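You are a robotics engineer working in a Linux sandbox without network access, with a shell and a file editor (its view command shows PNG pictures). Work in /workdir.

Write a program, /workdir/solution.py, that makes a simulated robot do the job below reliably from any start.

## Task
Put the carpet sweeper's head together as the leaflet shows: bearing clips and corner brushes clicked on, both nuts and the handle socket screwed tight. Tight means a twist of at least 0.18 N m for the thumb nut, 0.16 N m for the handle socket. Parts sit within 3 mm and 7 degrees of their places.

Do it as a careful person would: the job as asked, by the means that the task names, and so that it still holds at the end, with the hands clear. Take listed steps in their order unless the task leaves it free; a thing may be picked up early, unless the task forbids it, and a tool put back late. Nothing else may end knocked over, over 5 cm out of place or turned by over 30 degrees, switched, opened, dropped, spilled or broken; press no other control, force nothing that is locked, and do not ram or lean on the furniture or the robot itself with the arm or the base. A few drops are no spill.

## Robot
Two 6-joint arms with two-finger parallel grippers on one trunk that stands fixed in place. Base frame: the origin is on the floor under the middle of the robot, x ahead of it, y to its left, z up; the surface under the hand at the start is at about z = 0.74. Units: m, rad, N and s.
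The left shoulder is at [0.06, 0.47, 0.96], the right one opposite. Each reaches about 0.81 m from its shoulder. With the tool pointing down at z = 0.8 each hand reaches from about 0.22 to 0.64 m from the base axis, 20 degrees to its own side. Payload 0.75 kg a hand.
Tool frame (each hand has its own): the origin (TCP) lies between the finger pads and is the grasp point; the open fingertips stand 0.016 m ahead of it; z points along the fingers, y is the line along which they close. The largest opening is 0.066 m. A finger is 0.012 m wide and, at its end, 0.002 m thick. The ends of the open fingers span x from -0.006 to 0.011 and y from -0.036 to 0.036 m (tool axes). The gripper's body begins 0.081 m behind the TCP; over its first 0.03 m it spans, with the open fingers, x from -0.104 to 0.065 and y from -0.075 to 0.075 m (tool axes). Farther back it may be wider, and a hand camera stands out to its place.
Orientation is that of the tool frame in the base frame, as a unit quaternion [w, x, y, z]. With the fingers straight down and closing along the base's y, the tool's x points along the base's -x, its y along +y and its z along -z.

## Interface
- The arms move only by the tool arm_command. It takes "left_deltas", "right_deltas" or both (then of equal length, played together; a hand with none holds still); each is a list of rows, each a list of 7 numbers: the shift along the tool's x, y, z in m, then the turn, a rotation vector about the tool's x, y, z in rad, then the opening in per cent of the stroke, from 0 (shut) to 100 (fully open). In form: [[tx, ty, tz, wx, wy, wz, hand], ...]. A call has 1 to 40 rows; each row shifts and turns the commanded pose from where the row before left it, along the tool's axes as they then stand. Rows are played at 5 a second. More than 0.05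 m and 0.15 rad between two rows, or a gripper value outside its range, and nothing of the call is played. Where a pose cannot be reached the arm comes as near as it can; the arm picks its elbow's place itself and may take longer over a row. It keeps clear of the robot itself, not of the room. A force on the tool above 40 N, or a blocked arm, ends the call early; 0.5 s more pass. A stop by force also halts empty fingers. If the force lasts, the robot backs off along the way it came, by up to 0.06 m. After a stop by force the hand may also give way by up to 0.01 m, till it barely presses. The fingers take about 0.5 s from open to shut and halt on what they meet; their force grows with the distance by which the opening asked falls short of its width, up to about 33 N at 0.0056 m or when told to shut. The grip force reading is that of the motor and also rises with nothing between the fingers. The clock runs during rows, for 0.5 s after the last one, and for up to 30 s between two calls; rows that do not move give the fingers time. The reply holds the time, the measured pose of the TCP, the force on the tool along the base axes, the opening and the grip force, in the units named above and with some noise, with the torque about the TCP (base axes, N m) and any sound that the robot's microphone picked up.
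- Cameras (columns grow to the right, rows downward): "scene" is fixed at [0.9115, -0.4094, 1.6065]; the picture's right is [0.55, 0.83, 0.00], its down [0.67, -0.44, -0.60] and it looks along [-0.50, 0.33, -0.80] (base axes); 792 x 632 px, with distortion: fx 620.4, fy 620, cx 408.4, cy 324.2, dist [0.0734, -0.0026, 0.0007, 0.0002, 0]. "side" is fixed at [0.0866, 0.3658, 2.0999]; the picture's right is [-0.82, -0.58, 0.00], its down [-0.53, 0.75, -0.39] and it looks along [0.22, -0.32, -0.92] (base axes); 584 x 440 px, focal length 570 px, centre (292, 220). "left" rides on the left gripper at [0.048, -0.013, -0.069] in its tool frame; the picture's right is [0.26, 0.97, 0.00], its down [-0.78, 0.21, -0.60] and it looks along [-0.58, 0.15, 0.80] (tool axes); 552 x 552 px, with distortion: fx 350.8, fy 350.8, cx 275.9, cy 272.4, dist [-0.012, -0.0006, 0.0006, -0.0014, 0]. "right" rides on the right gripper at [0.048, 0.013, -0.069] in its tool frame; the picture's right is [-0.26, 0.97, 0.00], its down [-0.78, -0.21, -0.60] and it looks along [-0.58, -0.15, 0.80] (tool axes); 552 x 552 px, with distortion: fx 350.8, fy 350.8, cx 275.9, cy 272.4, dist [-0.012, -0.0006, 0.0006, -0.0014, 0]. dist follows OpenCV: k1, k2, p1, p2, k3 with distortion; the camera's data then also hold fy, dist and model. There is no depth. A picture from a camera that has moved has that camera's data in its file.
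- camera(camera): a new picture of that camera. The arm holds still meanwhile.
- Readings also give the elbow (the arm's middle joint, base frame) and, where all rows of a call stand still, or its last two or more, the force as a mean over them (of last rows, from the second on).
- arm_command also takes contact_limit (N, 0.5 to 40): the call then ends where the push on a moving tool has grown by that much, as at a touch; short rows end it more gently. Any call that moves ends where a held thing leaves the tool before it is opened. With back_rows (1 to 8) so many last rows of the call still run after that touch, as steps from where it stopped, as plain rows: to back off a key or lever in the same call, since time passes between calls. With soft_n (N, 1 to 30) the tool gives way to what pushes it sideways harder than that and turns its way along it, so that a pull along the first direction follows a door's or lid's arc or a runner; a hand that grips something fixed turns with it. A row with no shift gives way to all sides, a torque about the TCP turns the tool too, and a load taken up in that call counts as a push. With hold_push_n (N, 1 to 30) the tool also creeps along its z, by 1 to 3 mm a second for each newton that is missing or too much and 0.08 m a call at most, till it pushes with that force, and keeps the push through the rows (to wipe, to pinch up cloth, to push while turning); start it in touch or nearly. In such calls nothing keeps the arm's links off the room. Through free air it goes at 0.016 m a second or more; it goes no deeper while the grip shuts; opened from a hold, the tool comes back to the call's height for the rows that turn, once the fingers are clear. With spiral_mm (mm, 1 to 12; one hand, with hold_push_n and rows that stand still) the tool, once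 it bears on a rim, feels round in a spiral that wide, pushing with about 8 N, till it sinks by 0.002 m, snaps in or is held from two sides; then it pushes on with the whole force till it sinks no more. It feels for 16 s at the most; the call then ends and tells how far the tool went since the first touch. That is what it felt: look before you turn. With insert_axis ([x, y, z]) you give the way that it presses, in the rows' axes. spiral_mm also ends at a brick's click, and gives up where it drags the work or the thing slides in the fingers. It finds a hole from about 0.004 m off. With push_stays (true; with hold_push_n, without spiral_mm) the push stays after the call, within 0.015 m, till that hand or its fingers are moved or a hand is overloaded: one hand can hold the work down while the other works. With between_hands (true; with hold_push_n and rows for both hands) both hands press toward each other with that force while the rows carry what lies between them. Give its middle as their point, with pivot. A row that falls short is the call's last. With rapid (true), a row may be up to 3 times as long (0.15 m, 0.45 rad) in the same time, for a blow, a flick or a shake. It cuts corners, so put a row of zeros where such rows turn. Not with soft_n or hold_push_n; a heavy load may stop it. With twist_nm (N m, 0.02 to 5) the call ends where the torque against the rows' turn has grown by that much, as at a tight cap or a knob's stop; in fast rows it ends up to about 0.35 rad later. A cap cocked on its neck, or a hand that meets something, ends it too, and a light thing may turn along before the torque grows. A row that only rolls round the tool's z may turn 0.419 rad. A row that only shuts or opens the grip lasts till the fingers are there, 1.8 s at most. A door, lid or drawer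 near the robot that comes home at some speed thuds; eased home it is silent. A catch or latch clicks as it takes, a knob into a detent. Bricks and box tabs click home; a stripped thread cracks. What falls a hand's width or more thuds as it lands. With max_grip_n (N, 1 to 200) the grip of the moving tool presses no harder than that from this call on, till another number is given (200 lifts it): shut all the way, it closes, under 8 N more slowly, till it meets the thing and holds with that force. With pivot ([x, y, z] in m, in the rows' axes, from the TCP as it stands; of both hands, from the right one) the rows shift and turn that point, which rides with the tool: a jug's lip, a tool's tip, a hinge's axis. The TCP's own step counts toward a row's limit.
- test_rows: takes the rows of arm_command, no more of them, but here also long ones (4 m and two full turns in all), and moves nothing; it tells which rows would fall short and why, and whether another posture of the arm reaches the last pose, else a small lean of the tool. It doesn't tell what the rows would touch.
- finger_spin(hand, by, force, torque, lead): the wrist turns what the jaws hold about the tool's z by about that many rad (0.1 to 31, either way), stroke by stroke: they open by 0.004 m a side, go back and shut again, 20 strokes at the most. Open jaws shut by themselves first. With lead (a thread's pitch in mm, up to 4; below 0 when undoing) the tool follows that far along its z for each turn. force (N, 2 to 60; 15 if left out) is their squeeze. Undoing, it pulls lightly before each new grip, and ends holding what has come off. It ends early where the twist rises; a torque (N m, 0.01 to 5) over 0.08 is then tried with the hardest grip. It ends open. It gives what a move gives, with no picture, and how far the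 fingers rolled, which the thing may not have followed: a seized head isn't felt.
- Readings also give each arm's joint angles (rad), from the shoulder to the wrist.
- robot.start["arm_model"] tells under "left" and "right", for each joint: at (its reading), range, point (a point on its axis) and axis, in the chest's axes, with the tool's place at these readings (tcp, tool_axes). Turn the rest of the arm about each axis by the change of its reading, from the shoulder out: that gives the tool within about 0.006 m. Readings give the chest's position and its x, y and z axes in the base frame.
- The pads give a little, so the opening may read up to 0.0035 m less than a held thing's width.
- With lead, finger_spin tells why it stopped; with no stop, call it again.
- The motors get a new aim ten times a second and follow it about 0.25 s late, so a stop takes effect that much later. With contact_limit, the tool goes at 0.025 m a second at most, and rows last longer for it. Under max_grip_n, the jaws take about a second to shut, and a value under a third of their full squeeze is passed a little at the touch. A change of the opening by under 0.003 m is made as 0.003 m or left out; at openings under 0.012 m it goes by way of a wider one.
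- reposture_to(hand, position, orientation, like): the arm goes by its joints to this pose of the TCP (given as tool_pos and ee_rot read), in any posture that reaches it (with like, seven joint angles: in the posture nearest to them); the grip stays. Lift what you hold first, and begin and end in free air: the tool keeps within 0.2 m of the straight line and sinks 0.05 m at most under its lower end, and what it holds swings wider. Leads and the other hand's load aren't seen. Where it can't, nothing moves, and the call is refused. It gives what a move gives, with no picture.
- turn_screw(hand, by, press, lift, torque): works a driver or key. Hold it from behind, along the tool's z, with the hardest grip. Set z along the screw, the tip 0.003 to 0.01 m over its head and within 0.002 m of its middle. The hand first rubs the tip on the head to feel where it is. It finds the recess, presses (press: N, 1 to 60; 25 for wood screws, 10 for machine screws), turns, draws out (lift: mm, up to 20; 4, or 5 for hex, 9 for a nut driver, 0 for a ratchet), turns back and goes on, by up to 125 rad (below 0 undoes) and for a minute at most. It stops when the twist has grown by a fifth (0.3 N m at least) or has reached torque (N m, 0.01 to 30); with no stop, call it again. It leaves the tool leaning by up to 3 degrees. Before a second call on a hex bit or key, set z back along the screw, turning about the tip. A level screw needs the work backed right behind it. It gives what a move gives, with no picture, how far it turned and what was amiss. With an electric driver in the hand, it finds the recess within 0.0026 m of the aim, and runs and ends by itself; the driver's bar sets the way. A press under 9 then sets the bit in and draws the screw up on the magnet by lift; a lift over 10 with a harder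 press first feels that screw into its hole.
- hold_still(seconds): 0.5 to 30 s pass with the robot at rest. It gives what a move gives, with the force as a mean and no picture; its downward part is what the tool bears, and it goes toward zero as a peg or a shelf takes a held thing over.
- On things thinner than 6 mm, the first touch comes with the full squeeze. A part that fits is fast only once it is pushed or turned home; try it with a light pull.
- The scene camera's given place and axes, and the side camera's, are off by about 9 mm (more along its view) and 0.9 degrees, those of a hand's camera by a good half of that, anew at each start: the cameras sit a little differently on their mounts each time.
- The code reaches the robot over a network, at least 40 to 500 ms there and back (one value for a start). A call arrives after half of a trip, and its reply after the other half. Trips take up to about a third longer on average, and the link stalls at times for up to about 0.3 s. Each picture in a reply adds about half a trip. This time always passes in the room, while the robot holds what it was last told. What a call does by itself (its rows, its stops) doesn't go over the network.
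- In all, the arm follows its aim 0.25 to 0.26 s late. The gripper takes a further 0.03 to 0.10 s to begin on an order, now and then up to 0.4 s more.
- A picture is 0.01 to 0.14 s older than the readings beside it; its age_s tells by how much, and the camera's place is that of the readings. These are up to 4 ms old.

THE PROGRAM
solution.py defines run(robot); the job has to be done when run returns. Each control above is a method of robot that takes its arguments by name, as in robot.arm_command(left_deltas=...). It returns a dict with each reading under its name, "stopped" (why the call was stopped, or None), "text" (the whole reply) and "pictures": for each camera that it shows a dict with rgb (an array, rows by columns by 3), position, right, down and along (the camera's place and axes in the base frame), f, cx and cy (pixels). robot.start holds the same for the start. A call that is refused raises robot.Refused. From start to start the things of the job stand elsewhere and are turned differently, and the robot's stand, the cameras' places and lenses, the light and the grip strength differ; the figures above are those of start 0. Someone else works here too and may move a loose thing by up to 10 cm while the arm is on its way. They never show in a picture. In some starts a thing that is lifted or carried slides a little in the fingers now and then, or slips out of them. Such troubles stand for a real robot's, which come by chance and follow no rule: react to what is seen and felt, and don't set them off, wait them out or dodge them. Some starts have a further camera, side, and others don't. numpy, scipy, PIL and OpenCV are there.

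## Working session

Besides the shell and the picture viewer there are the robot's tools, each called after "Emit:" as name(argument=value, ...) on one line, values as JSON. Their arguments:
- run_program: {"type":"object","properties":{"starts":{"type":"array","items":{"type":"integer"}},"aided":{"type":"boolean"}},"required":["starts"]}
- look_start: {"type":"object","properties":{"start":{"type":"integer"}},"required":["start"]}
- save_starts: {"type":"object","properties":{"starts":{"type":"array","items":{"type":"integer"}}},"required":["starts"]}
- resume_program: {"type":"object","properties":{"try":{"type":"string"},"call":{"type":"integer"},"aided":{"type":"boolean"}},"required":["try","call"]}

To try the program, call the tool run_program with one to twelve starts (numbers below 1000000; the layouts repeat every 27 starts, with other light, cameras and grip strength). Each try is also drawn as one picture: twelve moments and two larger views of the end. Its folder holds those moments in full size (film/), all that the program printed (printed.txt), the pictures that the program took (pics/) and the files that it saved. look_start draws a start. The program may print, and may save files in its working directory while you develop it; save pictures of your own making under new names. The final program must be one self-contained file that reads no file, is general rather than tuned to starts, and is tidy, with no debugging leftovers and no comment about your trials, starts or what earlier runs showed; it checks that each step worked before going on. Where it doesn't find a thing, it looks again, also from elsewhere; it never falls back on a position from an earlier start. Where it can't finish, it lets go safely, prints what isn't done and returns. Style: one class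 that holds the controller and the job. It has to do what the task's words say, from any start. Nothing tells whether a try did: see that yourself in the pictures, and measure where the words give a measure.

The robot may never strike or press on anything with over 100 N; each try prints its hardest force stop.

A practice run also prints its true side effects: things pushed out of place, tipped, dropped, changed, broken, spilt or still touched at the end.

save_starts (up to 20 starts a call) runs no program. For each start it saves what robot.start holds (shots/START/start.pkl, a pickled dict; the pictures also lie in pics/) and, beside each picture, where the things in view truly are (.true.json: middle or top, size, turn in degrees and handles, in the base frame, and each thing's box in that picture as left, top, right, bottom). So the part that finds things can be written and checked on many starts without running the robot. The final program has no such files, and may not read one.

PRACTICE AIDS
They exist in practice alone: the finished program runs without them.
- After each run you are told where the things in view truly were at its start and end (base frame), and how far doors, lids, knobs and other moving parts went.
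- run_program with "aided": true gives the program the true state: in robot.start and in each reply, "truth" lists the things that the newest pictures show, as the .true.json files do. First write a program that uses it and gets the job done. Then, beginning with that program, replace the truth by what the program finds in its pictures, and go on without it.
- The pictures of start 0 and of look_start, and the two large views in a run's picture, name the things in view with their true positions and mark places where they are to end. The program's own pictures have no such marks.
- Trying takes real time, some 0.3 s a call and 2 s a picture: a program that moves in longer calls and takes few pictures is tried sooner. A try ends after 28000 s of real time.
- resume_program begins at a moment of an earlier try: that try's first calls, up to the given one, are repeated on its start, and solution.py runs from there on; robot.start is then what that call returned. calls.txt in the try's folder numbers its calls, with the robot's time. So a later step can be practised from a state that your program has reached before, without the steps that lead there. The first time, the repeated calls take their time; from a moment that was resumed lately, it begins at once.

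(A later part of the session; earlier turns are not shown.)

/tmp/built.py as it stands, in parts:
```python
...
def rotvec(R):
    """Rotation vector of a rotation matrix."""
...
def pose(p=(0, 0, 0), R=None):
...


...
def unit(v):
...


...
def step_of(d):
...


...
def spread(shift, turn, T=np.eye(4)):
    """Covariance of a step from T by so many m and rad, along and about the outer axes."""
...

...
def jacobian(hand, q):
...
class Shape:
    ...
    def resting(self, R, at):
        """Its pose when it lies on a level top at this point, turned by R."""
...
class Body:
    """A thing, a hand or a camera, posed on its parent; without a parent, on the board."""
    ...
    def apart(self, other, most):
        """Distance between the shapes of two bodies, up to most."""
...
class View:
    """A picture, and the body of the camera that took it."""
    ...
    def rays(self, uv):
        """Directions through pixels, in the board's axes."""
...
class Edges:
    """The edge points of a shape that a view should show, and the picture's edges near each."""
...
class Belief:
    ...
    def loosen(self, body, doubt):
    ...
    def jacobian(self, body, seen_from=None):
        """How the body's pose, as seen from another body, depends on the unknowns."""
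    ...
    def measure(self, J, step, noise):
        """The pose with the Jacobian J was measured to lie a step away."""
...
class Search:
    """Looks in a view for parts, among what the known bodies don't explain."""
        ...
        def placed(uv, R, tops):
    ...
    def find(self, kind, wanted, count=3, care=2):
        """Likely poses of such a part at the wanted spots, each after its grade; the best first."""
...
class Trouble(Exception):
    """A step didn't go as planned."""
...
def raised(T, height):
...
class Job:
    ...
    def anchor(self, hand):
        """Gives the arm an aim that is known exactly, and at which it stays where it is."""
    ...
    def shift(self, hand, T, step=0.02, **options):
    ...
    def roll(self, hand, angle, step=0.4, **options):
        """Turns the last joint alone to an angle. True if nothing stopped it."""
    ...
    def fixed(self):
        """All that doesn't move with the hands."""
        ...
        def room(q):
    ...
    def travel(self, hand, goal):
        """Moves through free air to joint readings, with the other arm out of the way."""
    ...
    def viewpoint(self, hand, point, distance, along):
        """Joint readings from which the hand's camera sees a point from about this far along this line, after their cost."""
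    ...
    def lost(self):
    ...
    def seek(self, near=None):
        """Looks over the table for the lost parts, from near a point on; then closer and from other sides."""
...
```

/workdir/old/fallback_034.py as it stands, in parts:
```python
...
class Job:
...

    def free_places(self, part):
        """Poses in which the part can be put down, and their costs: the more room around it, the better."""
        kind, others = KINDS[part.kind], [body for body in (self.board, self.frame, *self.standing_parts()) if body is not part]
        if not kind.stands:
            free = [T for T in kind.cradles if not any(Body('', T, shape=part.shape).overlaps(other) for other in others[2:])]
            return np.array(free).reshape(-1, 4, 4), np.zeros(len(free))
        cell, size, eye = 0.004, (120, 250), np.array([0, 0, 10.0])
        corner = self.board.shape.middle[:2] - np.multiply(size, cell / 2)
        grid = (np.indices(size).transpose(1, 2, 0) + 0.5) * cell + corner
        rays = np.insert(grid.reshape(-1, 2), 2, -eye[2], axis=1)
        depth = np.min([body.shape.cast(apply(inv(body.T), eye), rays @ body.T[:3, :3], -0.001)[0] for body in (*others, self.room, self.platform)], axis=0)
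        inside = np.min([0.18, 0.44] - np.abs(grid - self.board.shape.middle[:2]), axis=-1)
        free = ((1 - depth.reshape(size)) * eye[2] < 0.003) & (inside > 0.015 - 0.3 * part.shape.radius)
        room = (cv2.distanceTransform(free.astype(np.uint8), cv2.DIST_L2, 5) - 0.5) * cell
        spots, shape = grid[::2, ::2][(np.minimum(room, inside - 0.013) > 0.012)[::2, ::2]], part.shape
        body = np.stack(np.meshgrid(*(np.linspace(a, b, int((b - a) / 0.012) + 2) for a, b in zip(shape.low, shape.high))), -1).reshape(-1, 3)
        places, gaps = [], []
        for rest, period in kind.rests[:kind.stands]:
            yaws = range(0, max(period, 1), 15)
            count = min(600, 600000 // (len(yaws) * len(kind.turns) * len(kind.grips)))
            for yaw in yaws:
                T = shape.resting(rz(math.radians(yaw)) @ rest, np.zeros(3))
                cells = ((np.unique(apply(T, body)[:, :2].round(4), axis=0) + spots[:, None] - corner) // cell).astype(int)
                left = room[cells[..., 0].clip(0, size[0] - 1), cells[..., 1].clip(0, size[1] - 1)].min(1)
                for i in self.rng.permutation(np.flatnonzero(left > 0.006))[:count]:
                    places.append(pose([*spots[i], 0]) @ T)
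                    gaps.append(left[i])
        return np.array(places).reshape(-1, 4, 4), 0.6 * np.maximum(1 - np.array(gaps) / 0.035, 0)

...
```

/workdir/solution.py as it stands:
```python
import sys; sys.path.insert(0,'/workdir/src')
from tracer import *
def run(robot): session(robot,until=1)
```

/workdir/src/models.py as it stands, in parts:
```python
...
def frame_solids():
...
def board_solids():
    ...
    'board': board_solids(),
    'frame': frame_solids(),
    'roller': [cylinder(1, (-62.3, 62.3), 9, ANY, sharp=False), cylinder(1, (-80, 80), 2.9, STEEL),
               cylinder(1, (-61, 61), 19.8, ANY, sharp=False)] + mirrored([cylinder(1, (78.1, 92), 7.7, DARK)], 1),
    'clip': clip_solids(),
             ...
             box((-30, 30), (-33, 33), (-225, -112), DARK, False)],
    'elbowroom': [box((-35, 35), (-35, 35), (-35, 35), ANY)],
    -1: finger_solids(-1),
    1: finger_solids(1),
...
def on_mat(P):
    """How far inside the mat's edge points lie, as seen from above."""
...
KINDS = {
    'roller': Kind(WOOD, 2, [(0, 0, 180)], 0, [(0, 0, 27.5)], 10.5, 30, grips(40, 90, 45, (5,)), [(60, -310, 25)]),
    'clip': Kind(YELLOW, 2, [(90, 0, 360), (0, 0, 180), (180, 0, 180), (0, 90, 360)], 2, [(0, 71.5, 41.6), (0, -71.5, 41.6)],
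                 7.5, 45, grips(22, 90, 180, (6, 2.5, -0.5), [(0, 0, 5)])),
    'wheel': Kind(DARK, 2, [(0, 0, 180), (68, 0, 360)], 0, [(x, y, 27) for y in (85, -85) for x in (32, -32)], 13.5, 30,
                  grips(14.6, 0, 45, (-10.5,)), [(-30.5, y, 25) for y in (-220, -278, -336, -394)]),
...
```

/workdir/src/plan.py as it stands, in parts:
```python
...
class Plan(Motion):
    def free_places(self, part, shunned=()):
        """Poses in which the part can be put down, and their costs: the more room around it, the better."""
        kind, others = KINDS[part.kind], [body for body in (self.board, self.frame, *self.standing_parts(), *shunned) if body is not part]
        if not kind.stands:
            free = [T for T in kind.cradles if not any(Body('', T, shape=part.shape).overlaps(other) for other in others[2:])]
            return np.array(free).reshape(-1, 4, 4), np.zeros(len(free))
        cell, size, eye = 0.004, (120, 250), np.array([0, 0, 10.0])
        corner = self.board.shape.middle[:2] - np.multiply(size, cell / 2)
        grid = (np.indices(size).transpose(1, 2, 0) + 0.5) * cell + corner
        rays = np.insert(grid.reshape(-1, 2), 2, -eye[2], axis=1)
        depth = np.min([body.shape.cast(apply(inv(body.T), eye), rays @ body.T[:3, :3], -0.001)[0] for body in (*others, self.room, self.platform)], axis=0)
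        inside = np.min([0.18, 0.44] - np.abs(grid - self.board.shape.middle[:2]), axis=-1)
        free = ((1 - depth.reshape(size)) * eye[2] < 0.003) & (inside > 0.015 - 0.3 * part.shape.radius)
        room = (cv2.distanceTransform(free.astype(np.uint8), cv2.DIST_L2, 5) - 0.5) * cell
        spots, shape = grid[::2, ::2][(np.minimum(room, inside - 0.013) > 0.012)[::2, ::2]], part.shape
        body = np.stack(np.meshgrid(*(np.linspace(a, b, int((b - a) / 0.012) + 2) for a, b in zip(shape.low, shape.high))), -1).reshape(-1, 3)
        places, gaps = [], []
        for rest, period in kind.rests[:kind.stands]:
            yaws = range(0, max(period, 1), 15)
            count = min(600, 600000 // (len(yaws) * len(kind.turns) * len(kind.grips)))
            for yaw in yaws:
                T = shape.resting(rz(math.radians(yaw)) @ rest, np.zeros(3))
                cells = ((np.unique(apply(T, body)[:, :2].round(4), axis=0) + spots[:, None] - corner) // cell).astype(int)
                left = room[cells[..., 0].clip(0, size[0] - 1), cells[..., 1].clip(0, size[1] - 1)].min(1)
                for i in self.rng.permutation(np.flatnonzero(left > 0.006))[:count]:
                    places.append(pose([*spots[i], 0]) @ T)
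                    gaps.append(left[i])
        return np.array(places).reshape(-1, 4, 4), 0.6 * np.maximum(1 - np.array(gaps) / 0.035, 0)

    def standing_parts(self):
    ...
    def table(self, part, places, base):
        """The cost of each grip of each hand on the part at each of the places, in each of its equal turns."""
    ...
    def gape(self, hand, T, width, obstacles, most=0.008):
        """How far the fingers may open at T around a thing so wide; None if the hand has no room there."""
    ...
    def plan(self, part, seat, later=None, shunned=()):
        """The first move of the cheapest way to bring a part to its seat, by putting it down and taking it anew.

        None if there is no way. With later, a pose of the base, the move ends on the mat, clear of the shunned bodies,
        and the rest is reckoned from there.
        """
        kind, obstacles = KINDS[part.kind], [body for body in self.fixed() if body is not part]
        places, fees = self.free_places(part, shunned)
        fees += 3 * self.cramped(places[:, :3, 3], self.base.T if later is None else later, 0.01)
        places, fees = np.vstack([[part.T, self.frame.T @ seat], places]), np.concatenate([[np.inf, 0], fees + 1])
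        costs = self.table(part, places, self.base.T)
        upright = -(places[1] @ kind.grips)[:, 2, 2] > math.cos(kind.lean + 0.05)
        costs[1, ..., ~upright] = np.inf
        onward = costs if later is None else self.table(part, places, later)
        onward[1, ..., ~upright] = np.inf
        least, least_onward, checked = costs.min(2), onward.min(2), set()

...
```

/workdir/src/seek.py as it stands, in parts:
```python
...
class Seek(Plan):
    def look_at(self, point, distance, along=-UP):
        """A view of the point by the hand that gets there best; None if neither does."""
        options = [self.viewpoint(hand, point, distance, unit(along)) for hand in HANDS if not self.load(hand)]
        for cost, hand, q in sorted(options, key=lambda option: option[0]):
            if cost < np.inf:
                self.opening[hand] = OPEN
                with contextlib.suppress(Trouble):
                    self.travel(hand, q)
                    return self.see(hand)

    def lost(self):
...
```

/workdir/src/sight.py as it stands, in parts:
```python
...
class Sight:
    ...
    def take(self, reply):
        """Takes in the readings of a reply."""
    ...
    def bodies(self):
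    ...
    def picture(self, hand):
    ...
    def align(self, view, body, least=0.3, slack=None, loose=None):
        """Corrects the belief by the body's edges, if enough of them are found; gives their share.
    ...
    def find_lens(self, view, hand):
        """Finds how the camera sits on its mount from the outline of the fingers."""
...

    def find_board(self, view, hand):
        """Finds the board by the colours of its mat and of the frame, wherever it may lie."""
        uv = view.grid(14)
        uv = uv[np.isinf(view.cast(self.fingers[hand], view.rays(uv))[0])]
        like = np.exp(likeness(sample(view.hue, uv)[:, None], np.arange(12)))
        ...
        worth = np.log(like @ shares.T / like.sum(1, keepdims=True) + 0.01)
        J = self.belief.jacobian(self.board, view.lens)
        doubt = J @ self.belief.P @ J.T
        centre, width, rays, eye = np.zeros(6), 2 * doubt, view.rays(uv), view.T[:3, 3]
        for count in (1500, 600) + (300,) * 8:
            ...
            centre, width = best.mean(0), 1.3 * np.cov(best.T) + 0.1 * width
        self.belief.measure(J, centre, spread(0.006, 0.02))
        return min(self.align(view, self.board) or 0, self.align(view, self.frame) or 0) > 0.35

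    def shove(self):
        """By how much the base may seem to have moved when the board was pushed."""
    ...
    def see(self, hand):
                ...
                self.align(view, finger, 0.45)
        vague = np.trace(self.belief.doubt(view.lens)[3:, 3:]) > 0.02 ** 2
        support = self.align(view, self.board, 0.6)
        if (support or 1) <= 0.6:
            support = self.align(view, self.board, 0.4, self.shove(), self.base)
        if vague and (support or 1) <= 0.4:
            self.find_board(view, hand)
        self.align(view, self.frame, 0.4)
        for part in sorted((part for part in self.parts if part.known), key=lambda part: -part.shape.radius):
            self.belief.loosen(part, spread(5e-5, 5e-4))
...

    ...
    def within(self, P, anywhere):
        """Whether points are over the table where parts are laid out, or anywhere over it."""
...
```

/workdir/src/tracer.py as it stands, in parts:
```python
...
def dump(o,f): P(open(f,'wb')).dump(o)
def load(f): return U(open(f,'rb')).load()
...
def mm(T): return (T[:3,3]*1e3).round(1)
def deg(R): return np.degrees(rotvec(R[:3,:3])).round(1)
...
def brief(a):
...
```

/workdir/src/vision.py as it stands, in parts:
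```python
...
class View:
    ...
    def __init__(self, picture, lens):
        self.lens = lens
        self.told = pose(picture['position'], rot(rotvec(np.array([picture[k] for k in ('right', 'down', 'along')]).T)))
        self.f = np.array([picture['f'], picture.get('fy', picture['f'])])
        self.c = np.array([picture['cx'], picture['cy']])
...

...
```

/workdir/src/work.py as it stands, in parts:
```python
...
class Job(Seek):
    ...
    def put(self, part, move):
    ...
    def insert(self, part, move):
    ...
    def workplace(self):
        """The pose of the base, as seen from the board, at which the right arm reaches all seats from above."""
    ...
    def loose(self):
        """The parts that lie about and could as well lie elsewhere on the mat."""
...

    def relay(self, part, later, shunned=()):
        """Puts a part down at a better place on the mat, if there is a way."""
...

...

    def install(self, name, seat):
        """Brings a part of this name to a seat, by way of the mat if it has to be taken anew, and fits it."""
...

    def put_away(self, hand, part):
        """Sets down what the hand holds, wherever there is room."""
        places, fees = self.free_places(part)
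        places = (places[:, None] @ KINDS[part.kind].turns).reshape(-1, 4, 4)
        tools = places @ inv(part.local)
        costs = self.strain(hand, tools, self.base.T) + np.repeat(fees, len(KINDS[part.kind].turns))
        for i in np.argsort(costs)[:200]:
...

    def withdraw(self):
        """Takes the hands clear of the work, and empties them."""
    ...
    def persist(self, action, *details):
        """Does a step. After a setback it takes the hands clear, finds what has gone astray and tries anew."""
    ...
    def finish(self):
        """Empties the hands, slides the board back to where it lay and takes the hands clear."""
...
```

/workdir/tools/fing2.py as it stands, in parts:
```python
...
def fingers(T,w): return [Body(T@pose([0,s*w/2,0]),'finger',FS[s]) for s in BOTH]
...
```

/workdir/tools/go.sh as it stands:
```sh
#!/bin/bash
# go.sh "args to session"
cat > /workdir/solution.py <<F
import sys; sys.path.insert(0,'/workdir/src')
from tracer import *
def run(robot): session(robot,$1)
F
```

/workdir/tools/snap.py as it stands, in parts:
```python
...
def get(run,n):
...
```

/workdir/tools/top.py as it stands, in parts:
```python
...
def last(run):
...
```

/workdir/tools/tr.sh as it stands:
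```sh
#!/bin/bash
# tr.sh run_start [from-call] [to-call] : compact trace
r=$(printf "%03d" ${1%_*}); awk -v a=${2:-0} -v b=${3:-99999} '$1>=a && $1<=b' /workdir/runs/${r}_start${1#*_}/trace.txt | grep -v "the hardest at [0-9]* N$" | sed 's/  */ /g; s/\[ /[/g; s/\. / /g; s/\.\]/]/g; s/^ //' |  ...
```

View /workdir/v/a.png

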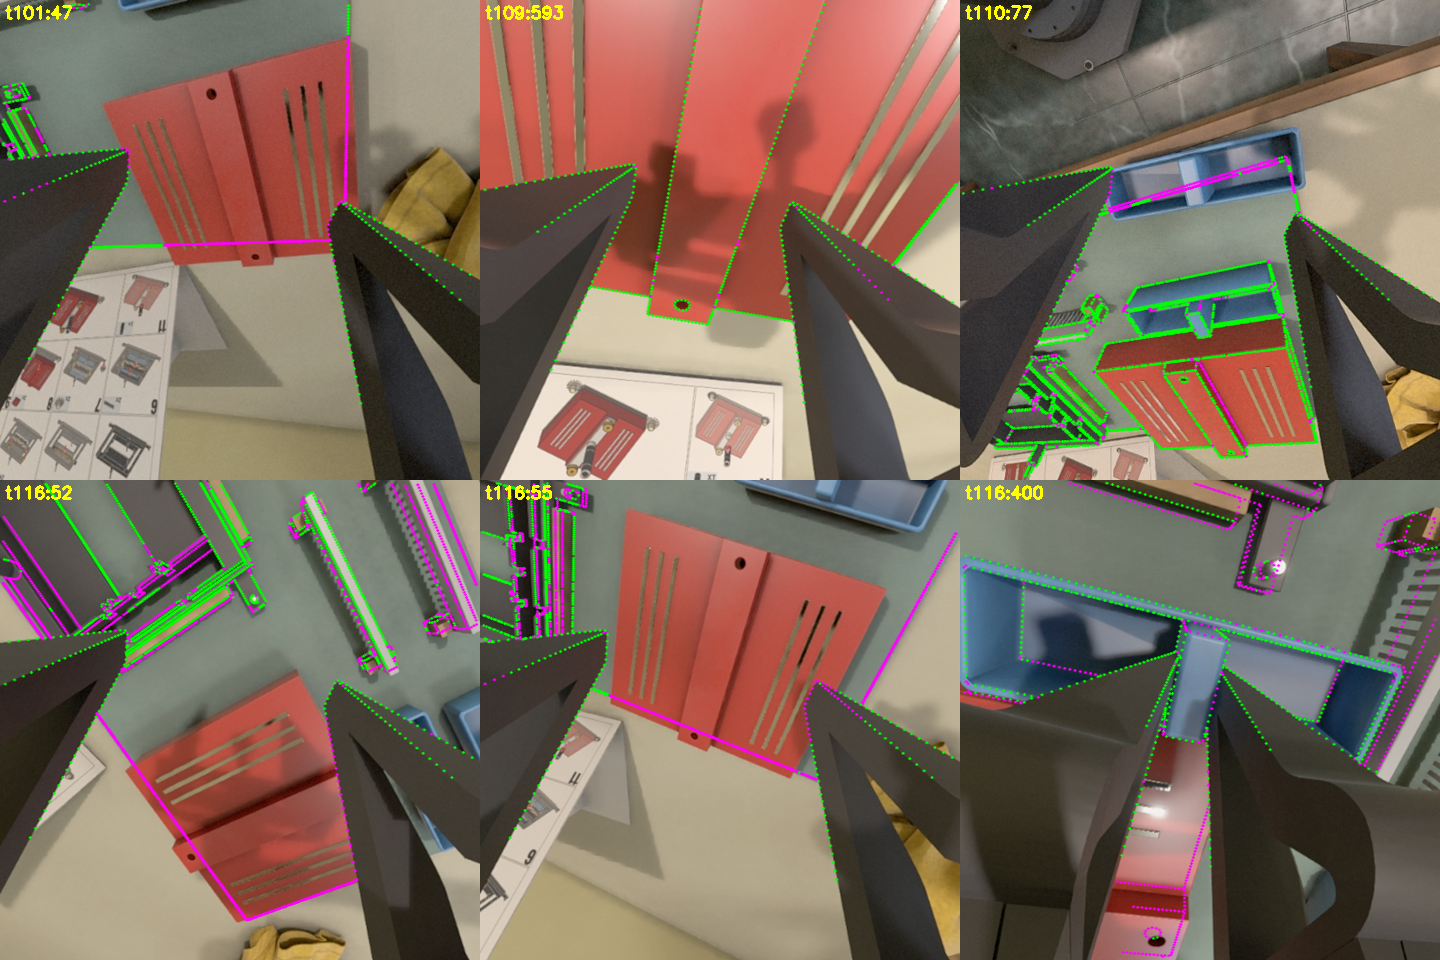

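```bash
cd /workdir; python - <<'F'
import sys; sys.path.insert(0,'tools'); from sub import sub
sub('sight','''    def find_board(self, view, hand):
        """Finds the board by the colours of its mat and of the frame, wherever it may lie."""
''','''    def guess_board(self, view, hand, doubt):
        """The step, within a doubt, by which the board agrees best with the colours of its mat and of the frame."""
''')
sub('sight','''        J = self.belief.jacobian(self.board, view.lens)
        doubt = J @ self.belief.P @ J.T
        centre, width''','''        centre, width''')
sub('sight','''        self.belief.measure(J, centre, spread(0.006, 0.02))
        return min(self.align(view, self.board) or 0, self.align(view, self.frame) or 0) > 0.35
''','''        return centre

    def find_board(self, view, hand, least=0.45):
        """Searches a view widely for the board and the frame. If they agree better than least, the arm is placed anew by them."""
        J, arm = self.belief.jacobian(self.board, view.lens), self.arm[hand]
        play = J[:, self.belief.at[arm]] @ arm.DOUBT @ J[:, self.belief.at[arm]].T
        doubt, others = J @ self.belief.P @ J.T + play, self.bodies()[2:]

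        def fit(T, slack):
            step, _, support = view.fit(Body('', T, shape=SHAPES['rig']), others, slack)
            return support or 0, T @ step_of(step)

        steps = [self.guess_board(view, hand, doubt), np.zeros(6), *self.rng.multivariate_normal(np.zeros(6), doubt, 10)]
        fits = sorted((fit(step_of(step), play / 2 + spread(0.004, 0.01)) for step in steps), key=lambda found: -found[0])
        support, T = max((fit(T, spread(0.003, 0.015)) for _, T in fits[:4]), key=lambda found: found[0])
        if support > least:
            self.belief.loosen(arm, arm.DOUBT / 4)
            self.belief.loosen(self.base, self.shove())
            for noise in (0.003, 0.001):
                camera = inv(T) @ view.T if noise > 0.002 else camera
                self.belief.measure(self.belief.jacobian(view.lens), gap(view.T, camera), spread(noise / 3, noise))
            self.align(view, self.board)
            self.align(view, self.frame)
        return support > least
''')
sub('sight','''            for noise in (0.003, 0.001):
                camera = inv(T) @ view.T if noise > 0.002 else camera
                self.belief.measure(self.belief.jacobian(view.lens), gap(view.T, camera), spread(noise / 3, noise))
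''','''            camera = inv(T) @ view.T
            for _ in range(2):
                self.belief.measure(self.belief.jacobian(view.lens), gap(view.T, camera), spread(0.002, 0.005))
''')
sub('sight','''        vague = np.trace(self.belief.doubt(view.lens)[3:, 3:]) > 0.02 ** 2
        support = self.align(view, self.board, 0.6)
        if (support or 1) <= 0.6:
            support = self.align(view, self.board, 0.4, self.shove(), self.base)
        if vague and (support or 1) <= 0.4:
            self.find_board(view, hand)
        self.align(view, self.frame, 0.4)
''','''        board = self.align(view, self.board, 0.6)
        if (board or 1) <= 0.6:
            board = self.align(view, self.board, 0.4, self.shove(), self.base)
        frame = self.align(view, self.frame, 0.4)
        agreement = max(board or 0, frame or 0)
        view.placed = frame is not None and agreement < 0.55 and self.find_board(view, hand, max(0.5, agreement + 0.08)) or agreement > 0.4
''')
sub('models',"""    'frame': frame_solids(),
""","""    'frame': frame_solids(),
    'rig': board_solids() + frame_solids(),
""")
sub('vision',"""        self.lens = lens
        self.told = pose(picture['position'], rot(rotvec(np.array([picture[k] for k in ('right', 'down', 'along')]).T)))
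""","""        self.lens, self.placed = lens, False
""")
sub('seek',"""                    return self.see(hand)
""","""                    if (view := self.see(hand)).placed:
                        return view
""")
sub('seek','''"""A view of the point by the hand that gets there best; None if neither does."""''','''"""A view of the point by the hand that gets there best; None if neither gets one that shows where it is."""''')
F
grep -n "\.told\|belief.doubt" src/*.py tools/*.py | cut -c1-80
cat > tools/boot.py <<'F'
import sys,glob; sys.path[:0]=['/workdir/src','/workdir/tools']
from snap import *
for d in sorted(glob.glob('/workdir/runs/03[36]_start*'))[int(sys.argv[1])::2]:
    run=d.split('/')[-1]; o=[]; t=time.process_time()
    for n in (3,4):
        for seed in range(2):
            j,h=get(run,n); j.rng=np.random.default_rng(seed); v=j.picture(h); a=j.find_lens(v,h); b=j.find_board(v,h)
            o.append('%s%.2f/%.2f'%('!'*(not a)+'#'*(not b),j.align(v,j.board) or 0,j.align(v,j.frame) or 0))
        o.append('|')
    print(run[-3:],*o,round(time.process_time()-t),flush=True)
F
python tools/boot.py 0 & python tools/boot.py 1; wait
```

```text
src/tracer.py:57:                say('TROUBLE',e); e.told=1; G['setbacks']=G.get
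tools/build.py:11:    s=re.sub(r'^ *self\.told = .*\n','',s,flags=re.M)
tools/fit0.py:44:        G=fit([v],B,B,{v:spread(v.told,.03,.1)},(14,8,4)); n=su
tools/fit0.py:45:        print(i,v.hand,gap(v.told,v.T),n,round(sum(g.support()*
tools/fit1.py:5:for v in V: v.q=ik(v.hand,v.told@inv(CAM[v.hand]))
101 0.67/0.73 0.67/0.73 | 0.64/0.71 0.64/0.72 | 12
102 0.62/0.67 0.62/0.67 | 0.61/0.68 0.61/0.67 | 12
103 0.67/0.61 0.67/0.61 | 0.57/0.72 0.57/0.71 | 11
104 0.67/0.72 0.67/0.72 | 0.56/0.73 0.56/0.73 | 11
109 0.67/0.69 0.66/0.69 | 0.57/0.71 0.38/0.12 | 11
106 0.65/0.61 0.65/0.59 | 0.61/0.72 0.61/0.71 | 12
111 0.66/0.55 0.66/0.55 | 0.63/0.64 0.62/0.64 | 12
110 0.64/0.69 0.64/0.69 | 0.53/0.71 0.53/0.71 | 12
116 0.17/0.12 0.69/0.68 | 0.61/0.67 0.61/0.67 | 11
114 0.63/0.67 0.63/0.67 | 0.60/0.65 0.60/0.65 | 11
112 0.63/0.71 0.63/0.71 | 0.63/0.68 0.63/0.68 | 12
108 0.64/0.66 0.64/0.66 | 0.68/0.70 0.68/0.70 | 12
113 0.65/0.70 0.65/0.70 | 0.46/0.65 0.46/0.66 | 12
115 0.65/0.74 0.65/0.74 | 0.54/0.62 0.54/0.61 | 12
118 0.69/0.75 0.69/0.75 | 0.68/0.68 0.68/0.68 | 11
117 0.69/0.73 0.68/0.73 | 0.63/0.66 0.63/0.66 | 12
119 0.66/0.68 0.66/0.68 | 0.62/0.72 0.62/0.72 | 11
120 0.66/0.68 0.66/0.68 | 0.66/0.71 0.66/0.71 | 11
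121 0.69/0.72 0.69/0.71 | 0.56/0.70 0.56/0.70 | 11
122 0.62/0.67 0.62/0.67 | 0.59/0.70 0.44/0.21 | 10
123 0.35/0.13 0.69/0.70 | 0.60/0.72 0.59/0.72 | 11
124 0.69/0.70 0.69/0.70 | !0.49/0.70 !0.49/0.70 | 11
```

```bash
cd /workdir; python - <<'F'
import sys,glob; sys.path[:0]=['/workdir/src','/workdir/tools']
from snap import *
f0=View.fit
for run,n,seed in (('033_start109',4,1),('033_start116',3,0),('036_start122',4,1),('036_start123',3,0)):
    j,h=get(run,n); j.rng=np.random.default_rng(seed); v=j.picture(h); a=j.find_lens(v,h); o=[]
    def fit(s,b,ot,d):
        r=f0(s,b,ot,d)
        if b.kind=='': o.append('%.2f:%d'%(r[2] or 0,Edges(s,b.shape,b.T@step_of(r[0]),ot).count))
        return r
    View.fit=fit; j.find_board(v,h); View.fit=f0; print(*o)
F
```

```text
0.61:428 0.61:433 0.59:413 0.68:38 0.25:476 0.32:183 0.60:474 0.21:277 0.29:36 0.16:512 0.20:219 0.00:1 0.70:40 0.61:429 0.61:429 0.61:436
0.67:448 0.66:494 0.31:229 0.38:415 0.13:544 0.14:541 0.65:61 0.12:608 0.29:439 0.37:518 0.22:521 0.21:250 0.67:442 0.67:446 0.67:60 0.50:451
0.63:391 0.64:368 0.55:339 0.00:11 0.25:261 0.77:180 0.18:498 0.10:299 0.01:182 0.17:427 0.49:360 0.00:1 0.77:185 0.64:379 0.64:364 0.64:362
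0.68:466 0.47:419 0.15:603 0.39:211 0.10:526 0.15:525 0.78:150 0.14:492 0.10:444 0.26:403 0.31:560 0.13:449 0.78:150 0.68:464 0.45:393 0.45:210
```

```bash
cd /workdir; python - <<'F'
import sys; sys.path.insert(0,'tools'); from sub import sub
sub('sight','''        def fit(T, slack):
            step, _, support = view.fit(Body('', T, shape=SHAPES['rig']), others, slack)
            return support or 0, T @ step_of(step)

        steps = [self.guess_board(view, hand, doubt), np.zeros(6), *self.rng.multivariate_normal(np.zeros(6), doubt, 10)]
        fits = sorted((fit(step_of(step), play / 2 + spread(0.004, 0.01)) for step in steps), key=lambda found: -found[0])
        support, T = max((fit(T, spread(0.003, 0.015)) for _, T in fits[:4]), key=lambda found: found[0])
''','''        def fit(T):
            for name, slack in (('rig', play / 2 + spread(0.004, 0.01)), ('rig', spread(0.003, 0.015)), ('frame', spread(0.001, 0.005))):
                step, _, support = view.fit(Body('', T, shape=SHAPES[name]), others, slack)
                T = T @ step_of(step)
            return (support or 0) * (Edges(view, self.frame.shape, T, others).count > 100), T

        steps = [self.guess_board(view, hand, doubt), np.zeros(6), *self.rng.multivariate_normal(np.zeros(6), doubt, 8)]
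        support, T = max((fit(step_of(step)) for step in steps), key=lambda found: found[0])
''')
F
sed -i 's/for seed in range(2)/for seed in range(1,3)/' tools/boot.py
(python tools/boot.py 0 & python tools/boot.py 1; wait) | awk '{print $1,$2,$3,$5,$6}' | paste - - -
```

```text
101 0.67/0.73 0.67/0.73 0.64/0.71 0.64/0.71	102 0.62/0.67 0.62/0.67 0.61/0.68 0.61/0.68	104 0.67/0.72 0.67/0.72 0.56/0.73 0.56/0.73
103 0.67/0.61 0.67/0.61 0.57/0.72 0.57/0.72	109 0.66/0.69 0.66/0.69 0.57/0.71 0.57/0.71	106 #0.19/0.24 #0.19/0.24 0.61/0.71 0.61/0.71
110 0.64/0.69 0.64/0.69 0.53/0.71 0.53/0.70	111 0.66/0.55 0.66/0.55 0.62/0.64 0.62/0.64	114 0.63/0.67 0.63/0.67 0.60/0.65 0.60/0.65
116 0.68/0.68 0.68/0.68 0.61/0.67 0.61/0.67	108 0.65/0.66 0.65/0.66 0.68/0.71 0.68/0.71	112 0.63/0.71 0.63/0.70 0.63/0.68 0.63/0.68
113 0.65/0.70 0.65/0.70 0.46/0.65 0.46/0.66	115 0.65/0.73 0.65/0.73 0.54/0.61 0.54/0.61	117 0.68/0.74 0.68/0.74 0.63/0.66 0.63/0.66
118 0.69/0.75 0.69/0.75 0.68/0.68 0.68/0.68	119 0.66/0.68 0.66/0.68 0.62/0.72 0.62/0.72	120 0.66/0.68 0.66/0.68 0.66/0.71 0.66/0.71
122 0.62/0.67 0.62/0.67 0.58/0.69 0.58/0.69	121 0.69/0.71 0.69/0.71 0.56/0.70 0.56/0.70	124 0.69/0.70 0.69/0.70 !0.49/0.70 !0.49/0.70
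123 0.69/0.69 0.69/0.70 0.59/0.73 0.59/0.72		
```

```bash
cd /workdir; python - <<'F'
import sys; sys.path.insert(0,'tools'); from sub import sub
sub('work','''        for hand in HANDS:
            self.anchor(hand)
        for hand in HANDS:
            view = self.picture(hand)
            self.find_lens(view, hand)
            self.find_board(view, hand)
        self.seek()
''','''        """Finds out how the cameras and the arms truly stand, where the board lies and where the parts are."""
        for hand in HANDS:
            self.anchor(hand)
        for hand in [hand for hand in HANDS if not self.orient(hand)]:
            side = SHOULDER[hand][1]
            self.travel(hand, self.viewpoint(hand, self.rng.normal(size=3) * [0.03, 0.03, 0], 0.3, unit([0.5, -side, -1]))[2])
            if not self.orient(hand):
                raise Trouble(f'the {hand} camera does not find the board')
        self.seek()
''')
sub('sight','''    def shove(self):''','''    def orient(self, hand):
        """Takes a first picture with a hand, and tells whether that shows where the hand stands."""
        view = self.picture(hand)
        self.find_lens(view, hand)
        return self.find_board(view, hand)

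    def shove(self):''')
sub('sight','''        return all((self.align(view, finger) or 0) > 0.4 for finger in self.fingers[hand])
''','''        for finger in self.fingers[hand]:
            self.align(view, finger)
''')
sub('work','''                    self.withdraw()
                    self.seek(self.missed_at)
''','''                    self.withdraw()
                    if self.home is not None:
                        self.seek(self.missed_at)
''')
sub('belief','''    def doubt(self, body, seen_from=None):
        J = self.jacobian(body, seen_from)
        return J @ self.P @ J.T

''','')
F
python - <<'F'
import sys,glob; sys.path[:0]=['/workdir/src','/workdir/tools']
from snap import *
for d in sorted(glob.glob('/workdir/runs/03[36]_start*')):
    j=load(d+'/snap/step1.pkl')[0]; y=[p for p in j.parts if p.kind=='yoke'][0]
    if abs(y.T[1,3]+.06)>.002: print(d[-3:],mm(y.T),deg(y.T))
F
W=200 tools/tr.sh 36_118 76 86 | cut -c1-150;  python - <<'F'
import sys,glob; sys.path[:0]=['/workdir/src','/workdir/tools']
from snap import *
j,h=get('036_start118',86); print([x for x in j.truth if 'yoke' in x['name']])
import json
for f in sorted(glob.glob('/workdir/shots/*/pics/*scene*.true.json')):
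    t=json.load(open(f)); t=t if isinstance(t,list) else t.get('things',t)
    w=[x for x in t if 'comb' in x['name']]; y=[x for x in t if 'yoke' in x['name']]; r=[x for x in t if 'roller' in x['name']]
    if y and r:
        d=np.subtract(y[0]['centre'],r[0]['centre'])
        if abs(d-[-.205,.25,.002]).max()>.003: print(f.split('/')[3],d,y[0]['yaw'],y[0].get('tilt'))
F
```

```text
118 [-144.   -13.5   21.7] [  0.4  -1.8 177. ]
78 119 see r b0.70 f0.72 
78 119 stock cpu 0.8 yoke[-143 3 17]:1.25
78 119 examine yoke [-143 3 17]
82 128 see l b0.74 f0.70 nut:0.34
86 138 see r b0.73 f0.71 
86 138 adopt yoke [-144 -13 20] 
86 138 == step 1 call 86
[{'name': 'handle yoke', 'centre': [0.416, 0.009, 0.775], 'size': [0.024, 0.184, 0.034], 'yaw': -3.0, 'tilt': 0, 'foot_top_z': [0.758, 0.792]}]
10 [-0.2  0.3  0. ] -3.0 0
24 [-0.2  0.3  0. ] -1.0 0
```

```bash
cd /workdir; python - <<'F'
import sys; sys.path.insert(0,'tools'); from sub import sub
sub('detect','''def lying_flat(kind, T, within):
    """The pose in which a part near T lies flat on the mat or on the table; None if that is too far from T."""
''','''def floor(kind, point):
    """The height of what a part lies on at a point: the yoke's two blocks, the mat or the table."""
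    if kind == 'yoke' and np.all(np.abs(point - KINDS[kind].cradles[0][:3, 3])[:2] < [0.025, 0.07]):
        return 0.0098
    return 0 if on_mat(point) > 0 else -0.008


def lying_flat(kind, T, within):
    """The pose in which a part near T lies flat on its floor; None if that is too far from T."""
''')
sub('detect',"[*T[:2, 3], 0 if on_mat(T[:3, 3]) > 0 else -0.008]","[*T[:2, 3], floor(kind, T[:3, 3])]")
sub('detect','''        def placed(uv, R, tops):
            ray = view.rays(uv[None])[0]
            for top in tops:
                point = eye + ray * (top - (shape.corners @ R[2]).min() - eye[2]) / min(ray[2], -0.1)
                if on_mat(point) > 0:
                    break
            return pose(point, R)

        ways = [(rest, period, np.eye(3), (0, -0.008) if level < 0.03 else (level,)) for rest, period in KINDS[kind].rests]
        point = placed(seed, ways[0][0], (0,))[:3, 3]
''','''        def placed(uv, R, top):
            ray = view.rays(uv[None])[0]
            top = floor(kind, placed(uv, R, 0)[:3, 3]) if top is None else top
            return pose(eye + ray * (top - (shape.corners @ R[2]).min() - eye[2]) / min(ray[2], -0.1), R)

        ways = [(rest, period, np.eye(3), None if level < 0.03 else level) for rest, period in KINDS[kind].rests]
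        point = placed(seed, ways[0][0], 0)[:3, 3]
''')
sub('detect',"tilt), (-0.008,)) for","tilt), -0.008) for")
sub('detect',"for rest, period, lean, tops in ways:","for rest, period, lean, top in ways:")
sub('detect',"T = placed(uv, R, tops)","T = placed(uv, R, top)")
sub('detect',"placed(uv, R, tops)))","placed(uv, R, top)))")
F
python - <<'F'
import sys,glob; sys.path[:0]=['/workdir/src','/workdir/tools']
from snap import *
for n in (78,82,86):
    j,h=get('036_start118',n); v=j.see(h); S=Search(v,j.bodies())
    print([(round(g,2),mm(T),deg(T)) for g,T in S.find('yoke',lambda P:j.within(P,True))][:2])
F
grep -n "cradles" src/*.py | cut -c1-170; tools/go.sh "until=1"
```

```text
[(np.float64(1.23), array([-144.1,  -15.8,   26.8]), array([  0.1,  -0.1, 177.1]))]
[(np.float64(1.09), array([-144.1,  -16.5,   26.9]), array([ 0.2, -0.1, -2.8]))]
[(np.float64(1.53), array([-144.1,  -15.9,   26.5]), array([ -0. ,  -0.1, 177. ]))]
src/detect.py:8:    if kind == 'yoke' and np.all(np.abs(point - KINDS[kind].cradles[0][:3, 3])[:2] < [0.025, 0.07]):
src/models.py:123:    seats and cradles: where such parts belong and where they wait. entry: how far above its seat it first meets the rest.
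src/models.py:127:    def __init__(self, colour, fold, rests, stands, seats, entry, lean, holds, cradles=()):
src/models.py:131:        self.seats, self.cradles = ([pose(np.array(p[:3]) / 1000, rz(math.radians(sum(p[3:])))) for p in ps] for ps in (seats, cradles))
src/plan.py:9:            free = [T for T in kind.cradles if not any(Body('', T, shape=part.shape).overlaps(other) for other in others[2:])]
src/seek.py:64:        """Adopts the lost parts that the view shows in their cradles, and examines the others that it may show."""
src/seek.py:68:            if any(T is body.local for T in KINDS[part.kind].cradles):
src/sight.py:224:                    for cradle in (T for T in KINDS[kind].cradles if view.shows(view.project(T[:3, 3]))):
src/sight.py:227:                    if anywhere or not KINDS[kind].cradles:
src/work.py:279:            holds = [(T[:3, 3] * [1, 1, 0] + [0, 0, 0.012], 0, 0.031) for T in KINDS['wheel'].cradles]
src/work.py:281:            holds = [(T[:3, 3] * [1, 1, 0] + [0, side * 0.063, 0.004], np.pi / 2, 0.024) for T in KINDS['comb'].cradles for side in BOTH]
```

```bash
cd /workdir; sed -i 's/if anywhere or not KINDS\[kind\].cradles:/if anywhere or KINDS[kind].stands:/' src/sight.py
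cat > tools/dry.py <<'F'
"""dry.py shard moves run_start...: plays the job on the belief alone (no physics), with random moves by someone."""
import sys,glob; sys.path[:0]=['/workdir/src','/workdir/tools']
import tracer
from tracer import *
def setq(s,hand,q):
    T=fk(hand,q); s.reply=dict(s.reply,text='',stopped=None); s.reply[hand+'_tool_pos']=T[:3,3]; s.reply[hand+'_ee_rot']=np.roll(Rotation.from_matrix(T[:3,:3]).as_quat(),1)
    s.reply[hand+'_width']=s.held if s.opening[hand]==0 and s.load(hand) else s.opening[hand]
    s.goal[hand]=s.aim[hand]=q; s.take(s.reply)
def drive(s,paths,**k):
    for h,p in paths.items():
        assert not np.isnan(p).any(),'nan path'
        setq(s,h,p[-1])
    return True
Job.drive=drive; Job.anchor=lambda s,h:None; Job.see=lambda s,h:None; Job.click=lambda s,*a:True; Job.seek=lambda s,n=None:None
def grip(s,h,o,**k):
    s.opening[h]=o; s.reply[h+'_width']=o or s.want; return s.reply[h+'_width']
Job.grip=grip
def stroke(s,p,firm):
    h,g,w=p.threaded[:3]; s.grip(h,w+.014); p.local=p.threaded.seat; s.shift(h,raised(p.T@g,.012)); return False
Job.stroke=stroke
pick=Job.pick; LOG=[]
def pk(s,p,m):
    s.want=m.width; p.support=None; s.n+=1
    if s.n in s.events and KINDS[p.kind].stands:
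        for _ in range(300):
            d=s.dice.uniform(.04,.1); a=s.dice.uniform(0,7); T=pose(p.T[:3,3]+[d*math.cos(a),d*math.sin(a),0],rz(s.dice.uniform(-.5,.5))@p.T[:3,:3])
            T=p.shape.resting(T[:3,:3],[*T[:2,3],0]); b=Body('',raised(T,.012),shape=p.shape)
            if on_mat(T[:3,3])>.003 and all(Body('',T,shape=p.shape).apart(o,.004)>=.004 for o in s.fixed() if o not in (p,s.board,s.room)) and b.apart(s.board,.011)>.0105:
                p.local=T; LOG.append(f'MOVED {p.kind}{mm(T)[:2].round()}'); raise Trouble('moved')
    LOG.append(p.kind[0]+p.kind[-1]); pick(s,p,m)
Job.pick=pk
drag=Job.drag
def dg(s,goal):
    if math.dist(inv(s.base.T)[:2,3],inv(goal)[:2,3])>=.02: LOG.append('DRAG')
    drag(s,goal)
Job.drag=dg
cw=Job.clear_way
def c(s,p,seat): LOG.append(f'CLEAR({p.kind})'); cw(s,p,seat)
Job.clear_way=c
class R:
    class Refused(Exception): pass
import builtins,work
work.print=lambda t:LOG.append(t) if 'moved' not in t else None
def play(f,moves,seed):
    j=load(f)[0]; j.robot=R; j.n=0; j.dice=np.random.default_rng(seed); j.rng=np.random.default_rng(seed); j.events=set(j.dice.choice(32,moves,replace=False)+1); j.want=.02; LOG.clear(); t=time.process_time()
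    ok=all(j.persist(*st) for st in list(j.steps())[1:])
    if not ok: dump(j,f'/workdir/v/dry_{f.split("start")[1].split("/")[0]}_{seed}.pkl')
    else: j.finish()
    print(f.split('start')[1].split('/')[0],seed,'OK' if ok else 'FAIL',j.n,'picks %.0fs'%(time.process_time()-t),*[l for l in LOG if len(l)>2][:14],flush=True)
if __name__=='__main__':
    L={}
    for f in sorted(glob.glob('/workdir/runs/0[3-9]*/snap/step1.pkl')):
        s=int(f.split('start')[1].split('/')[0].split('_')[0])
        if '036_start112' not in f and (len(sys.argv)<5 or str(s) in sys.argv[4:]): L[s%27]=f
    for f in list(L.values())[int(sys.argv[1])::2]: play(f,int(sys.argv[2]),int(sys.argv[3]))
F
(timeout 550 python tools/dry.py 0 0 0 102 103 104 106 & timeout 550 python tools/dry.py 1 0 0 102 103 104 106; wait) 2>&1 | cut -c1-400 | tail -20
```

```text
103 0 FAIL 29 picks 21s DRAG Setback: the brush does not sit right. Setback: the brush does not sit right. Setback: the brush does not sit right. Setback: the brush does not sit right. Setback: the brush does not sit right. Setback: the brush does not sit right. Setback: the brush does not sit right. Setback: the brush does not sit right.
102 0 FAIL 28 picks 30s DRAG Setback: the brush does not sit right. Setback: the brush does not sit right. Setback: the brush does not sit right. Setback: the brush does not sit right. Setback: the brush does not sit right. Setback: the brush does not sit right. Setback: the brush does not sit right. Setback: the brush does not sit right.
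106 0 FAIL 28 picks 24s DRAG CLEAR(clip) Setback: the brush does not sit right. Setback: the brush does not sit right. Setback: the brush does not sit right. Setback: the brush does not sit right. Setback: the brush does not sit right. Setback: the brush does not sit right. Setback: the brush does not sit right. Setback: the brush does not sit right.
104 0 FAIL 81 picks 314s DRAG CLEAR(pan) DRAG DRAG CLEAR(pan) DRAG DRAG CLEAR(pan) DRAG DRAG CLEAR(pan) DRAG DRAG CLEAR(pan)
```

```bash
cd /workdir; sed -i 's/^Job.stroke=stroke/Job.stroke=stroke\ndef confirm(s,p,seat,t=0): p.done=True; p.local=seat\nJob.confirm=confirm/' tools/dry.py; python - <<'F'
import sys,glob; sys.path[:0]=['/workdir/src','/workdir/tools']
from top import *
j=last('33_104'); seat=KINDS['pan'].seats[0]
pans=[p for p in j.parts if p.kind=='pan']
for part in pans:
  print('pan',mm(part.T))
  for o in j.loose():
    if o is part or o.kind not in('hood','pan','yoke'): continue
    o.known=False; m=j.plan(part,seat); o.known=True
    print('  without',o.kind,m and brief(m), m and deg(m.goal))
    if m:
        sh=[Body('', T, shape=SHAPES['elbowroom']) for T in (part.T, m.goal)] + [Body('', m.goal, shape=part.shape)]
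        print('    places',len(j.free_places(o,sh)[0]),len(j.free_places(o,sh[2:])[0]),len(j.free_places(o)[0]),brief(j.plan(o,KINDS[o.kind].seats[0],j.base.T,sh)))
F
```

```text
pan [-202.1  334.7   23. ]
  without pan l>[-170.  302.   23.] [ 0.  0. 45.]
    places 199 199 226 None
  without hood l>[-34. 190.  23.] [ 0.  0. 90.]
    places 46 86 342 l>[ 14. 350.  24.]
  without yoke None None
pan [-137.9  340.4   23. ]
  without pan l>[-170.  302.   23.] [ 0.  0. 45.]
    places 199 199 245 None
  without hood l>[-74. 238.  23.] [ 0.  0. 30.]
    places 0 1 342 None
  without yoke None None
```

```bash
cd /workdir; python - <<'F'
import sys,glob; sys.path[:0]=['/workdir/src','/workdir/tools']
from top import *
j=last('33_104'); seat=KINDS['pan'].seats[0]; W=j.workplace(); print(mm(inv(W)),mm(inv(j.home)))
B=j.base.local; j.room.local=j.home@inv(B)@j.room.local; j.base.local=j.home
part=[p for p in j.parts if p.kind=='pan'][1]
pl,fees=j.free_places(part); a=j.table(part,pl,j.home).min((2,3)); b=j.table(part,pl,W).min((2,3))
ok=np.isfinite(a[:,1])&np.isfinite(b[:,0]); print(len(pl),np.isfinite(a).sum(0),np.isfinite(b).sum(0),ok.sum(),[(mm(T)[:2].tolist(),deg(T)[2]) for T in pl[ok][:8]])
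print([mm(T)[:2].tolist() for T in pl if abs(T[1,3])<.1][:10])
m=j.plan(part,seat,W); print(brief(m))
F
```

```text
[ 473.4 -194.7  745.3] [554.9 -19.7 745.3]
226 [194  63] [199  27] 36 [([-202.0, -34.0], np.float64(0.0)), ([-210.0, 14.0], np.float64(0.0)), ([-210.0, -58.0], np.float64(0.0)), ([-210.0, -10.0], np.float64(0.0)), ([-210.0, -66.0], np.float64(0.0)), ([-210.0, -26.0], np.float64(0.0)), ([-202.0, -10.0], np.float64(0.0)), ([-210.0, -34.0], np.float64(0.0))]
[[-202.0, -34.0], [-202.0, -82.0], [-210.0, 14.0], [-210.0, -58.0], [-202.0, -90.0], [-210.0, -10.0], [-210.0, -66.0], [-210.0, -26.0], [-202.0, -10.0], [-210.0, -82.0]]
l>[-194.    6.   23.]
```

```bash
cd /workdir; cat > /tmp/d.py <<'F'
import sys; sys.path.insert(0,'/workdir/tools')
from dry import *
j=load('/workdir/runs/033_start104/snap/step10.pkl')[0]; j.robot=R; j.n=0; j.events=(); j.want=.02
pl=Job.plan
def plan(s,p,seat,later=None,sh=()):
    m=pl(s,p,seat,later,sh); print('  plan',brief(p),'later' if later is not None else '',[o.kind for o in s.parts if not o.known],m and brief(m),mm(inv(s.base.T)).round()) if m or not s.lost() else 0; return m
Job.plan=plan
try: j.install('pan',KINDS['pan'].seats[0])
except Trouble as e: print(e)
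print(LOG)
F
timeout 300 python /tmp/d.py | head -30
```

```text
  plan pan@[-138.  340.   23.]t0  [] None [ 477. -196.  746.]
  plan pan@[-138.  340.   23.]t0  ['hood'] l>[-74. 238.  23.] [ 477. -196.  746.]
  plan hood@[ -5. 283.  24.]t0 later [] None [ 477. -196.  746.]
  plan pan@[-138.  340.   23.]t0  ['pan'] l>[-170.  302.   23.] [ 477. -196.  746.]
  plan pan@[-202.  335.   23.]t0 later [] None [ 477. -196.  746.]
  plan pan@[-138.  340.   23.]t0 later [] l>[-194.    6.   23.] [555. -20. 746.]
  plan pan@[-194.    6.   22.]t0  [] r>[51. -0. 35.]SEAT [ 473. -195.  746.]
['CLEAR(pan)', 'DRAG', 'pn', 'DRAG', 'pn']
```

```bash
cd /workdir; python - <<'F'
import sys; sys.path.insert(0,'tools'); from sub import sub
sub('models',"""    'elbowroom': [box((-35, 35), (-35, 35), (-35, 35), ANY)],
""","")
sub('plan',"def free_places(self, part, shunned=()):","def free_places(self, part):")
sub('plan',"*self.standing_parts(), *shunned)","*self.standing_parts())")
sub('plan',"""        places, fees = self.free_places(part, shunned)
""","""        places, fees = self.free_places(part)
        for T in shunned:
            fees += 12 * np.exp(-np.linalg.norm(places[:, :2, 3] - T[:2, 3], axis=1) / (part.shape.radius + 0.02))
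""")
sub('plan',"the move ends on the mat, clear of the shunned bodies,","the move ends on the mat, far from the shunned poses,")
s=open('src/work.py').read()
a=s.index("    def relay(self"); b=s.index("    def install(self")
s=s[:a]+'''    def relay(self, part, later):
        """Puts a part down at a better place on the mat; False if there is no way."""
        move = self.plan(part, KINDS[part.kind].seats[0], later)
        return bool(move) and self.carry(part, move)

    def carry(self, part, move):
        self.pick(part, move)
        self.put(part, move)
        return True

    def suppose(self, other, T, part, seat):
        """The plan for a part if another one lay at T."""
        lies, other.local = other.local, T
        move, other.local = self.plan(part, seat), lies
        return move

    def clear_way(self, part, seat):
        """Moves aside what keeps a part from its seat; or else slides the board back and moves the part from there."""
        for other in sorted((other for other in self.loose() if other is not part), key=lambda other: part.apart(other, 0.1)):
            move = self.suppose(other, pose([2, 0, 0]), part, seat)
            aside = move and self.plan(other, KINDS[other.kind].seats[0], self.base.T, (part.T, move.goal))
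            if aside and self.suppose(other, aside.goal, part, seat):
                return self.carry(other, aside)
        self.drag(self.home)
        if not self.relay(part, self.workplace()):
            raise Trouble(f'no way to bring the {part.kind} to its seat')

'''+s[b:]
open('src/work.py','w').write(s)
F
(timeout 560 python tools/dry.py 0 0 0  & timeout 560 python tools/dry.py 1 0 0; wait) 2>&1 | cut -c1-300 | tail -30
```

```text
101 0 OK 29 picks 24s DRAG DRAG
102 0 OK 28 picks 32s DRAG DRAG
103 0 OK 30 picks 24s DRAG DRAG
104 0 OK 32 picks 27s DRAG CLEAR(pan) DRAG
106 0 FAIL 22 picks 22s DRAG CLEAR(clip) Setback: the left hand does not get at the brush. Setback: the left hand does not get at the brush. Setback: the left hand does not get at the brush. Setback: the left hand does not get at the brush. Setback: the left hand does not get at the brush. Setback: 
109 0 OK 27 picks 25s DRAG DRAG
110 0 OK 28 picks 22s DRAG DRAG
114 0 OK 29 picks 24s DRAG DRAG
111 0 OK 30 picks 42s DRAG DRAG
108 0 OK 29 picks 24s DRAG DRAG
116 0 OK 28 picks 22s DRAG DRAG
113 0 OK 27 picks 21s DRAG DRAG
115 0 OK 31 picks 33s DRAG CLEAR(pan) DRAG DRAG CLEAR(pan) DRAG
117 0 OK 30 picks 33s DRAG DRAG
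118 0 FAIL 27 picks 48s DRAG CLEAR(pan) CLEAR(yoke) DRAG Setback: no way to bring the yoke to its seat. DRAG CLEAR(yoke) DRAG Setback: no way to bring the yoke to its seat. DRAG CLEAR(yoke) DRAG Setback: no way to bring the yoke to its seat. DRAG
119 0 OK 30 picks 23s DRAG DRAG
120 0 OK 30 picks 23s DRAG DRAG
121 0 OK 27 picks 20s DRAG DRAG
122 0 OK 29 picks 24s DRAG DRAG
123 0 OK 31 picks 28s DRAG DRAG
124 0 OK 30 picks 25s DRAG DRAG
```

```bash
cd /workdir
python - <<'F'
import sys,glob; sys.path[:0]=['/workdir/src','/workdir/tools']
from top import *
js=[load(f'v/dry_{s}_0.pkl')[0] if 0 else load(f'v/dry_{s}_0.pkl') for s in (106,118)]
cv2.imwrite('v/a.png',np.hstack([top(j,520) for j in js]))
j=js[1]; y=[p for p in j.parts if p.kind=='yoke'][0]; k=KINDS['yoke']; print(mm(y.T),deg(y.T))
ob=[b for b in j.fixed() if b is not y]
for B in (j.base.T,j.workplace()):
  print(j.table(y,y.T[None],B).min(2).round(1))
print([j.gape('right',y.T@g,.024,ob) for g in k.grips])
F
```

```text
Traceback (most recent call last):
  File "<stdin>", line 3, in <module>
  File "/workdir/src/tracer.py", line 15, in load
    def load(f): return U(open(f,'rb')).load()
                        ~~~~~~~~~~~~~~~~~~~~^^
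  File "/workdir/src/tracer.py", line 12, in find_class
    return super().find_class(m,n)
           ~~~~~~~~~~~~~~~~~~^^^^^
AttributeError: Can't get attribute 'R' on <module '__main__' from '<stdin>'>
```

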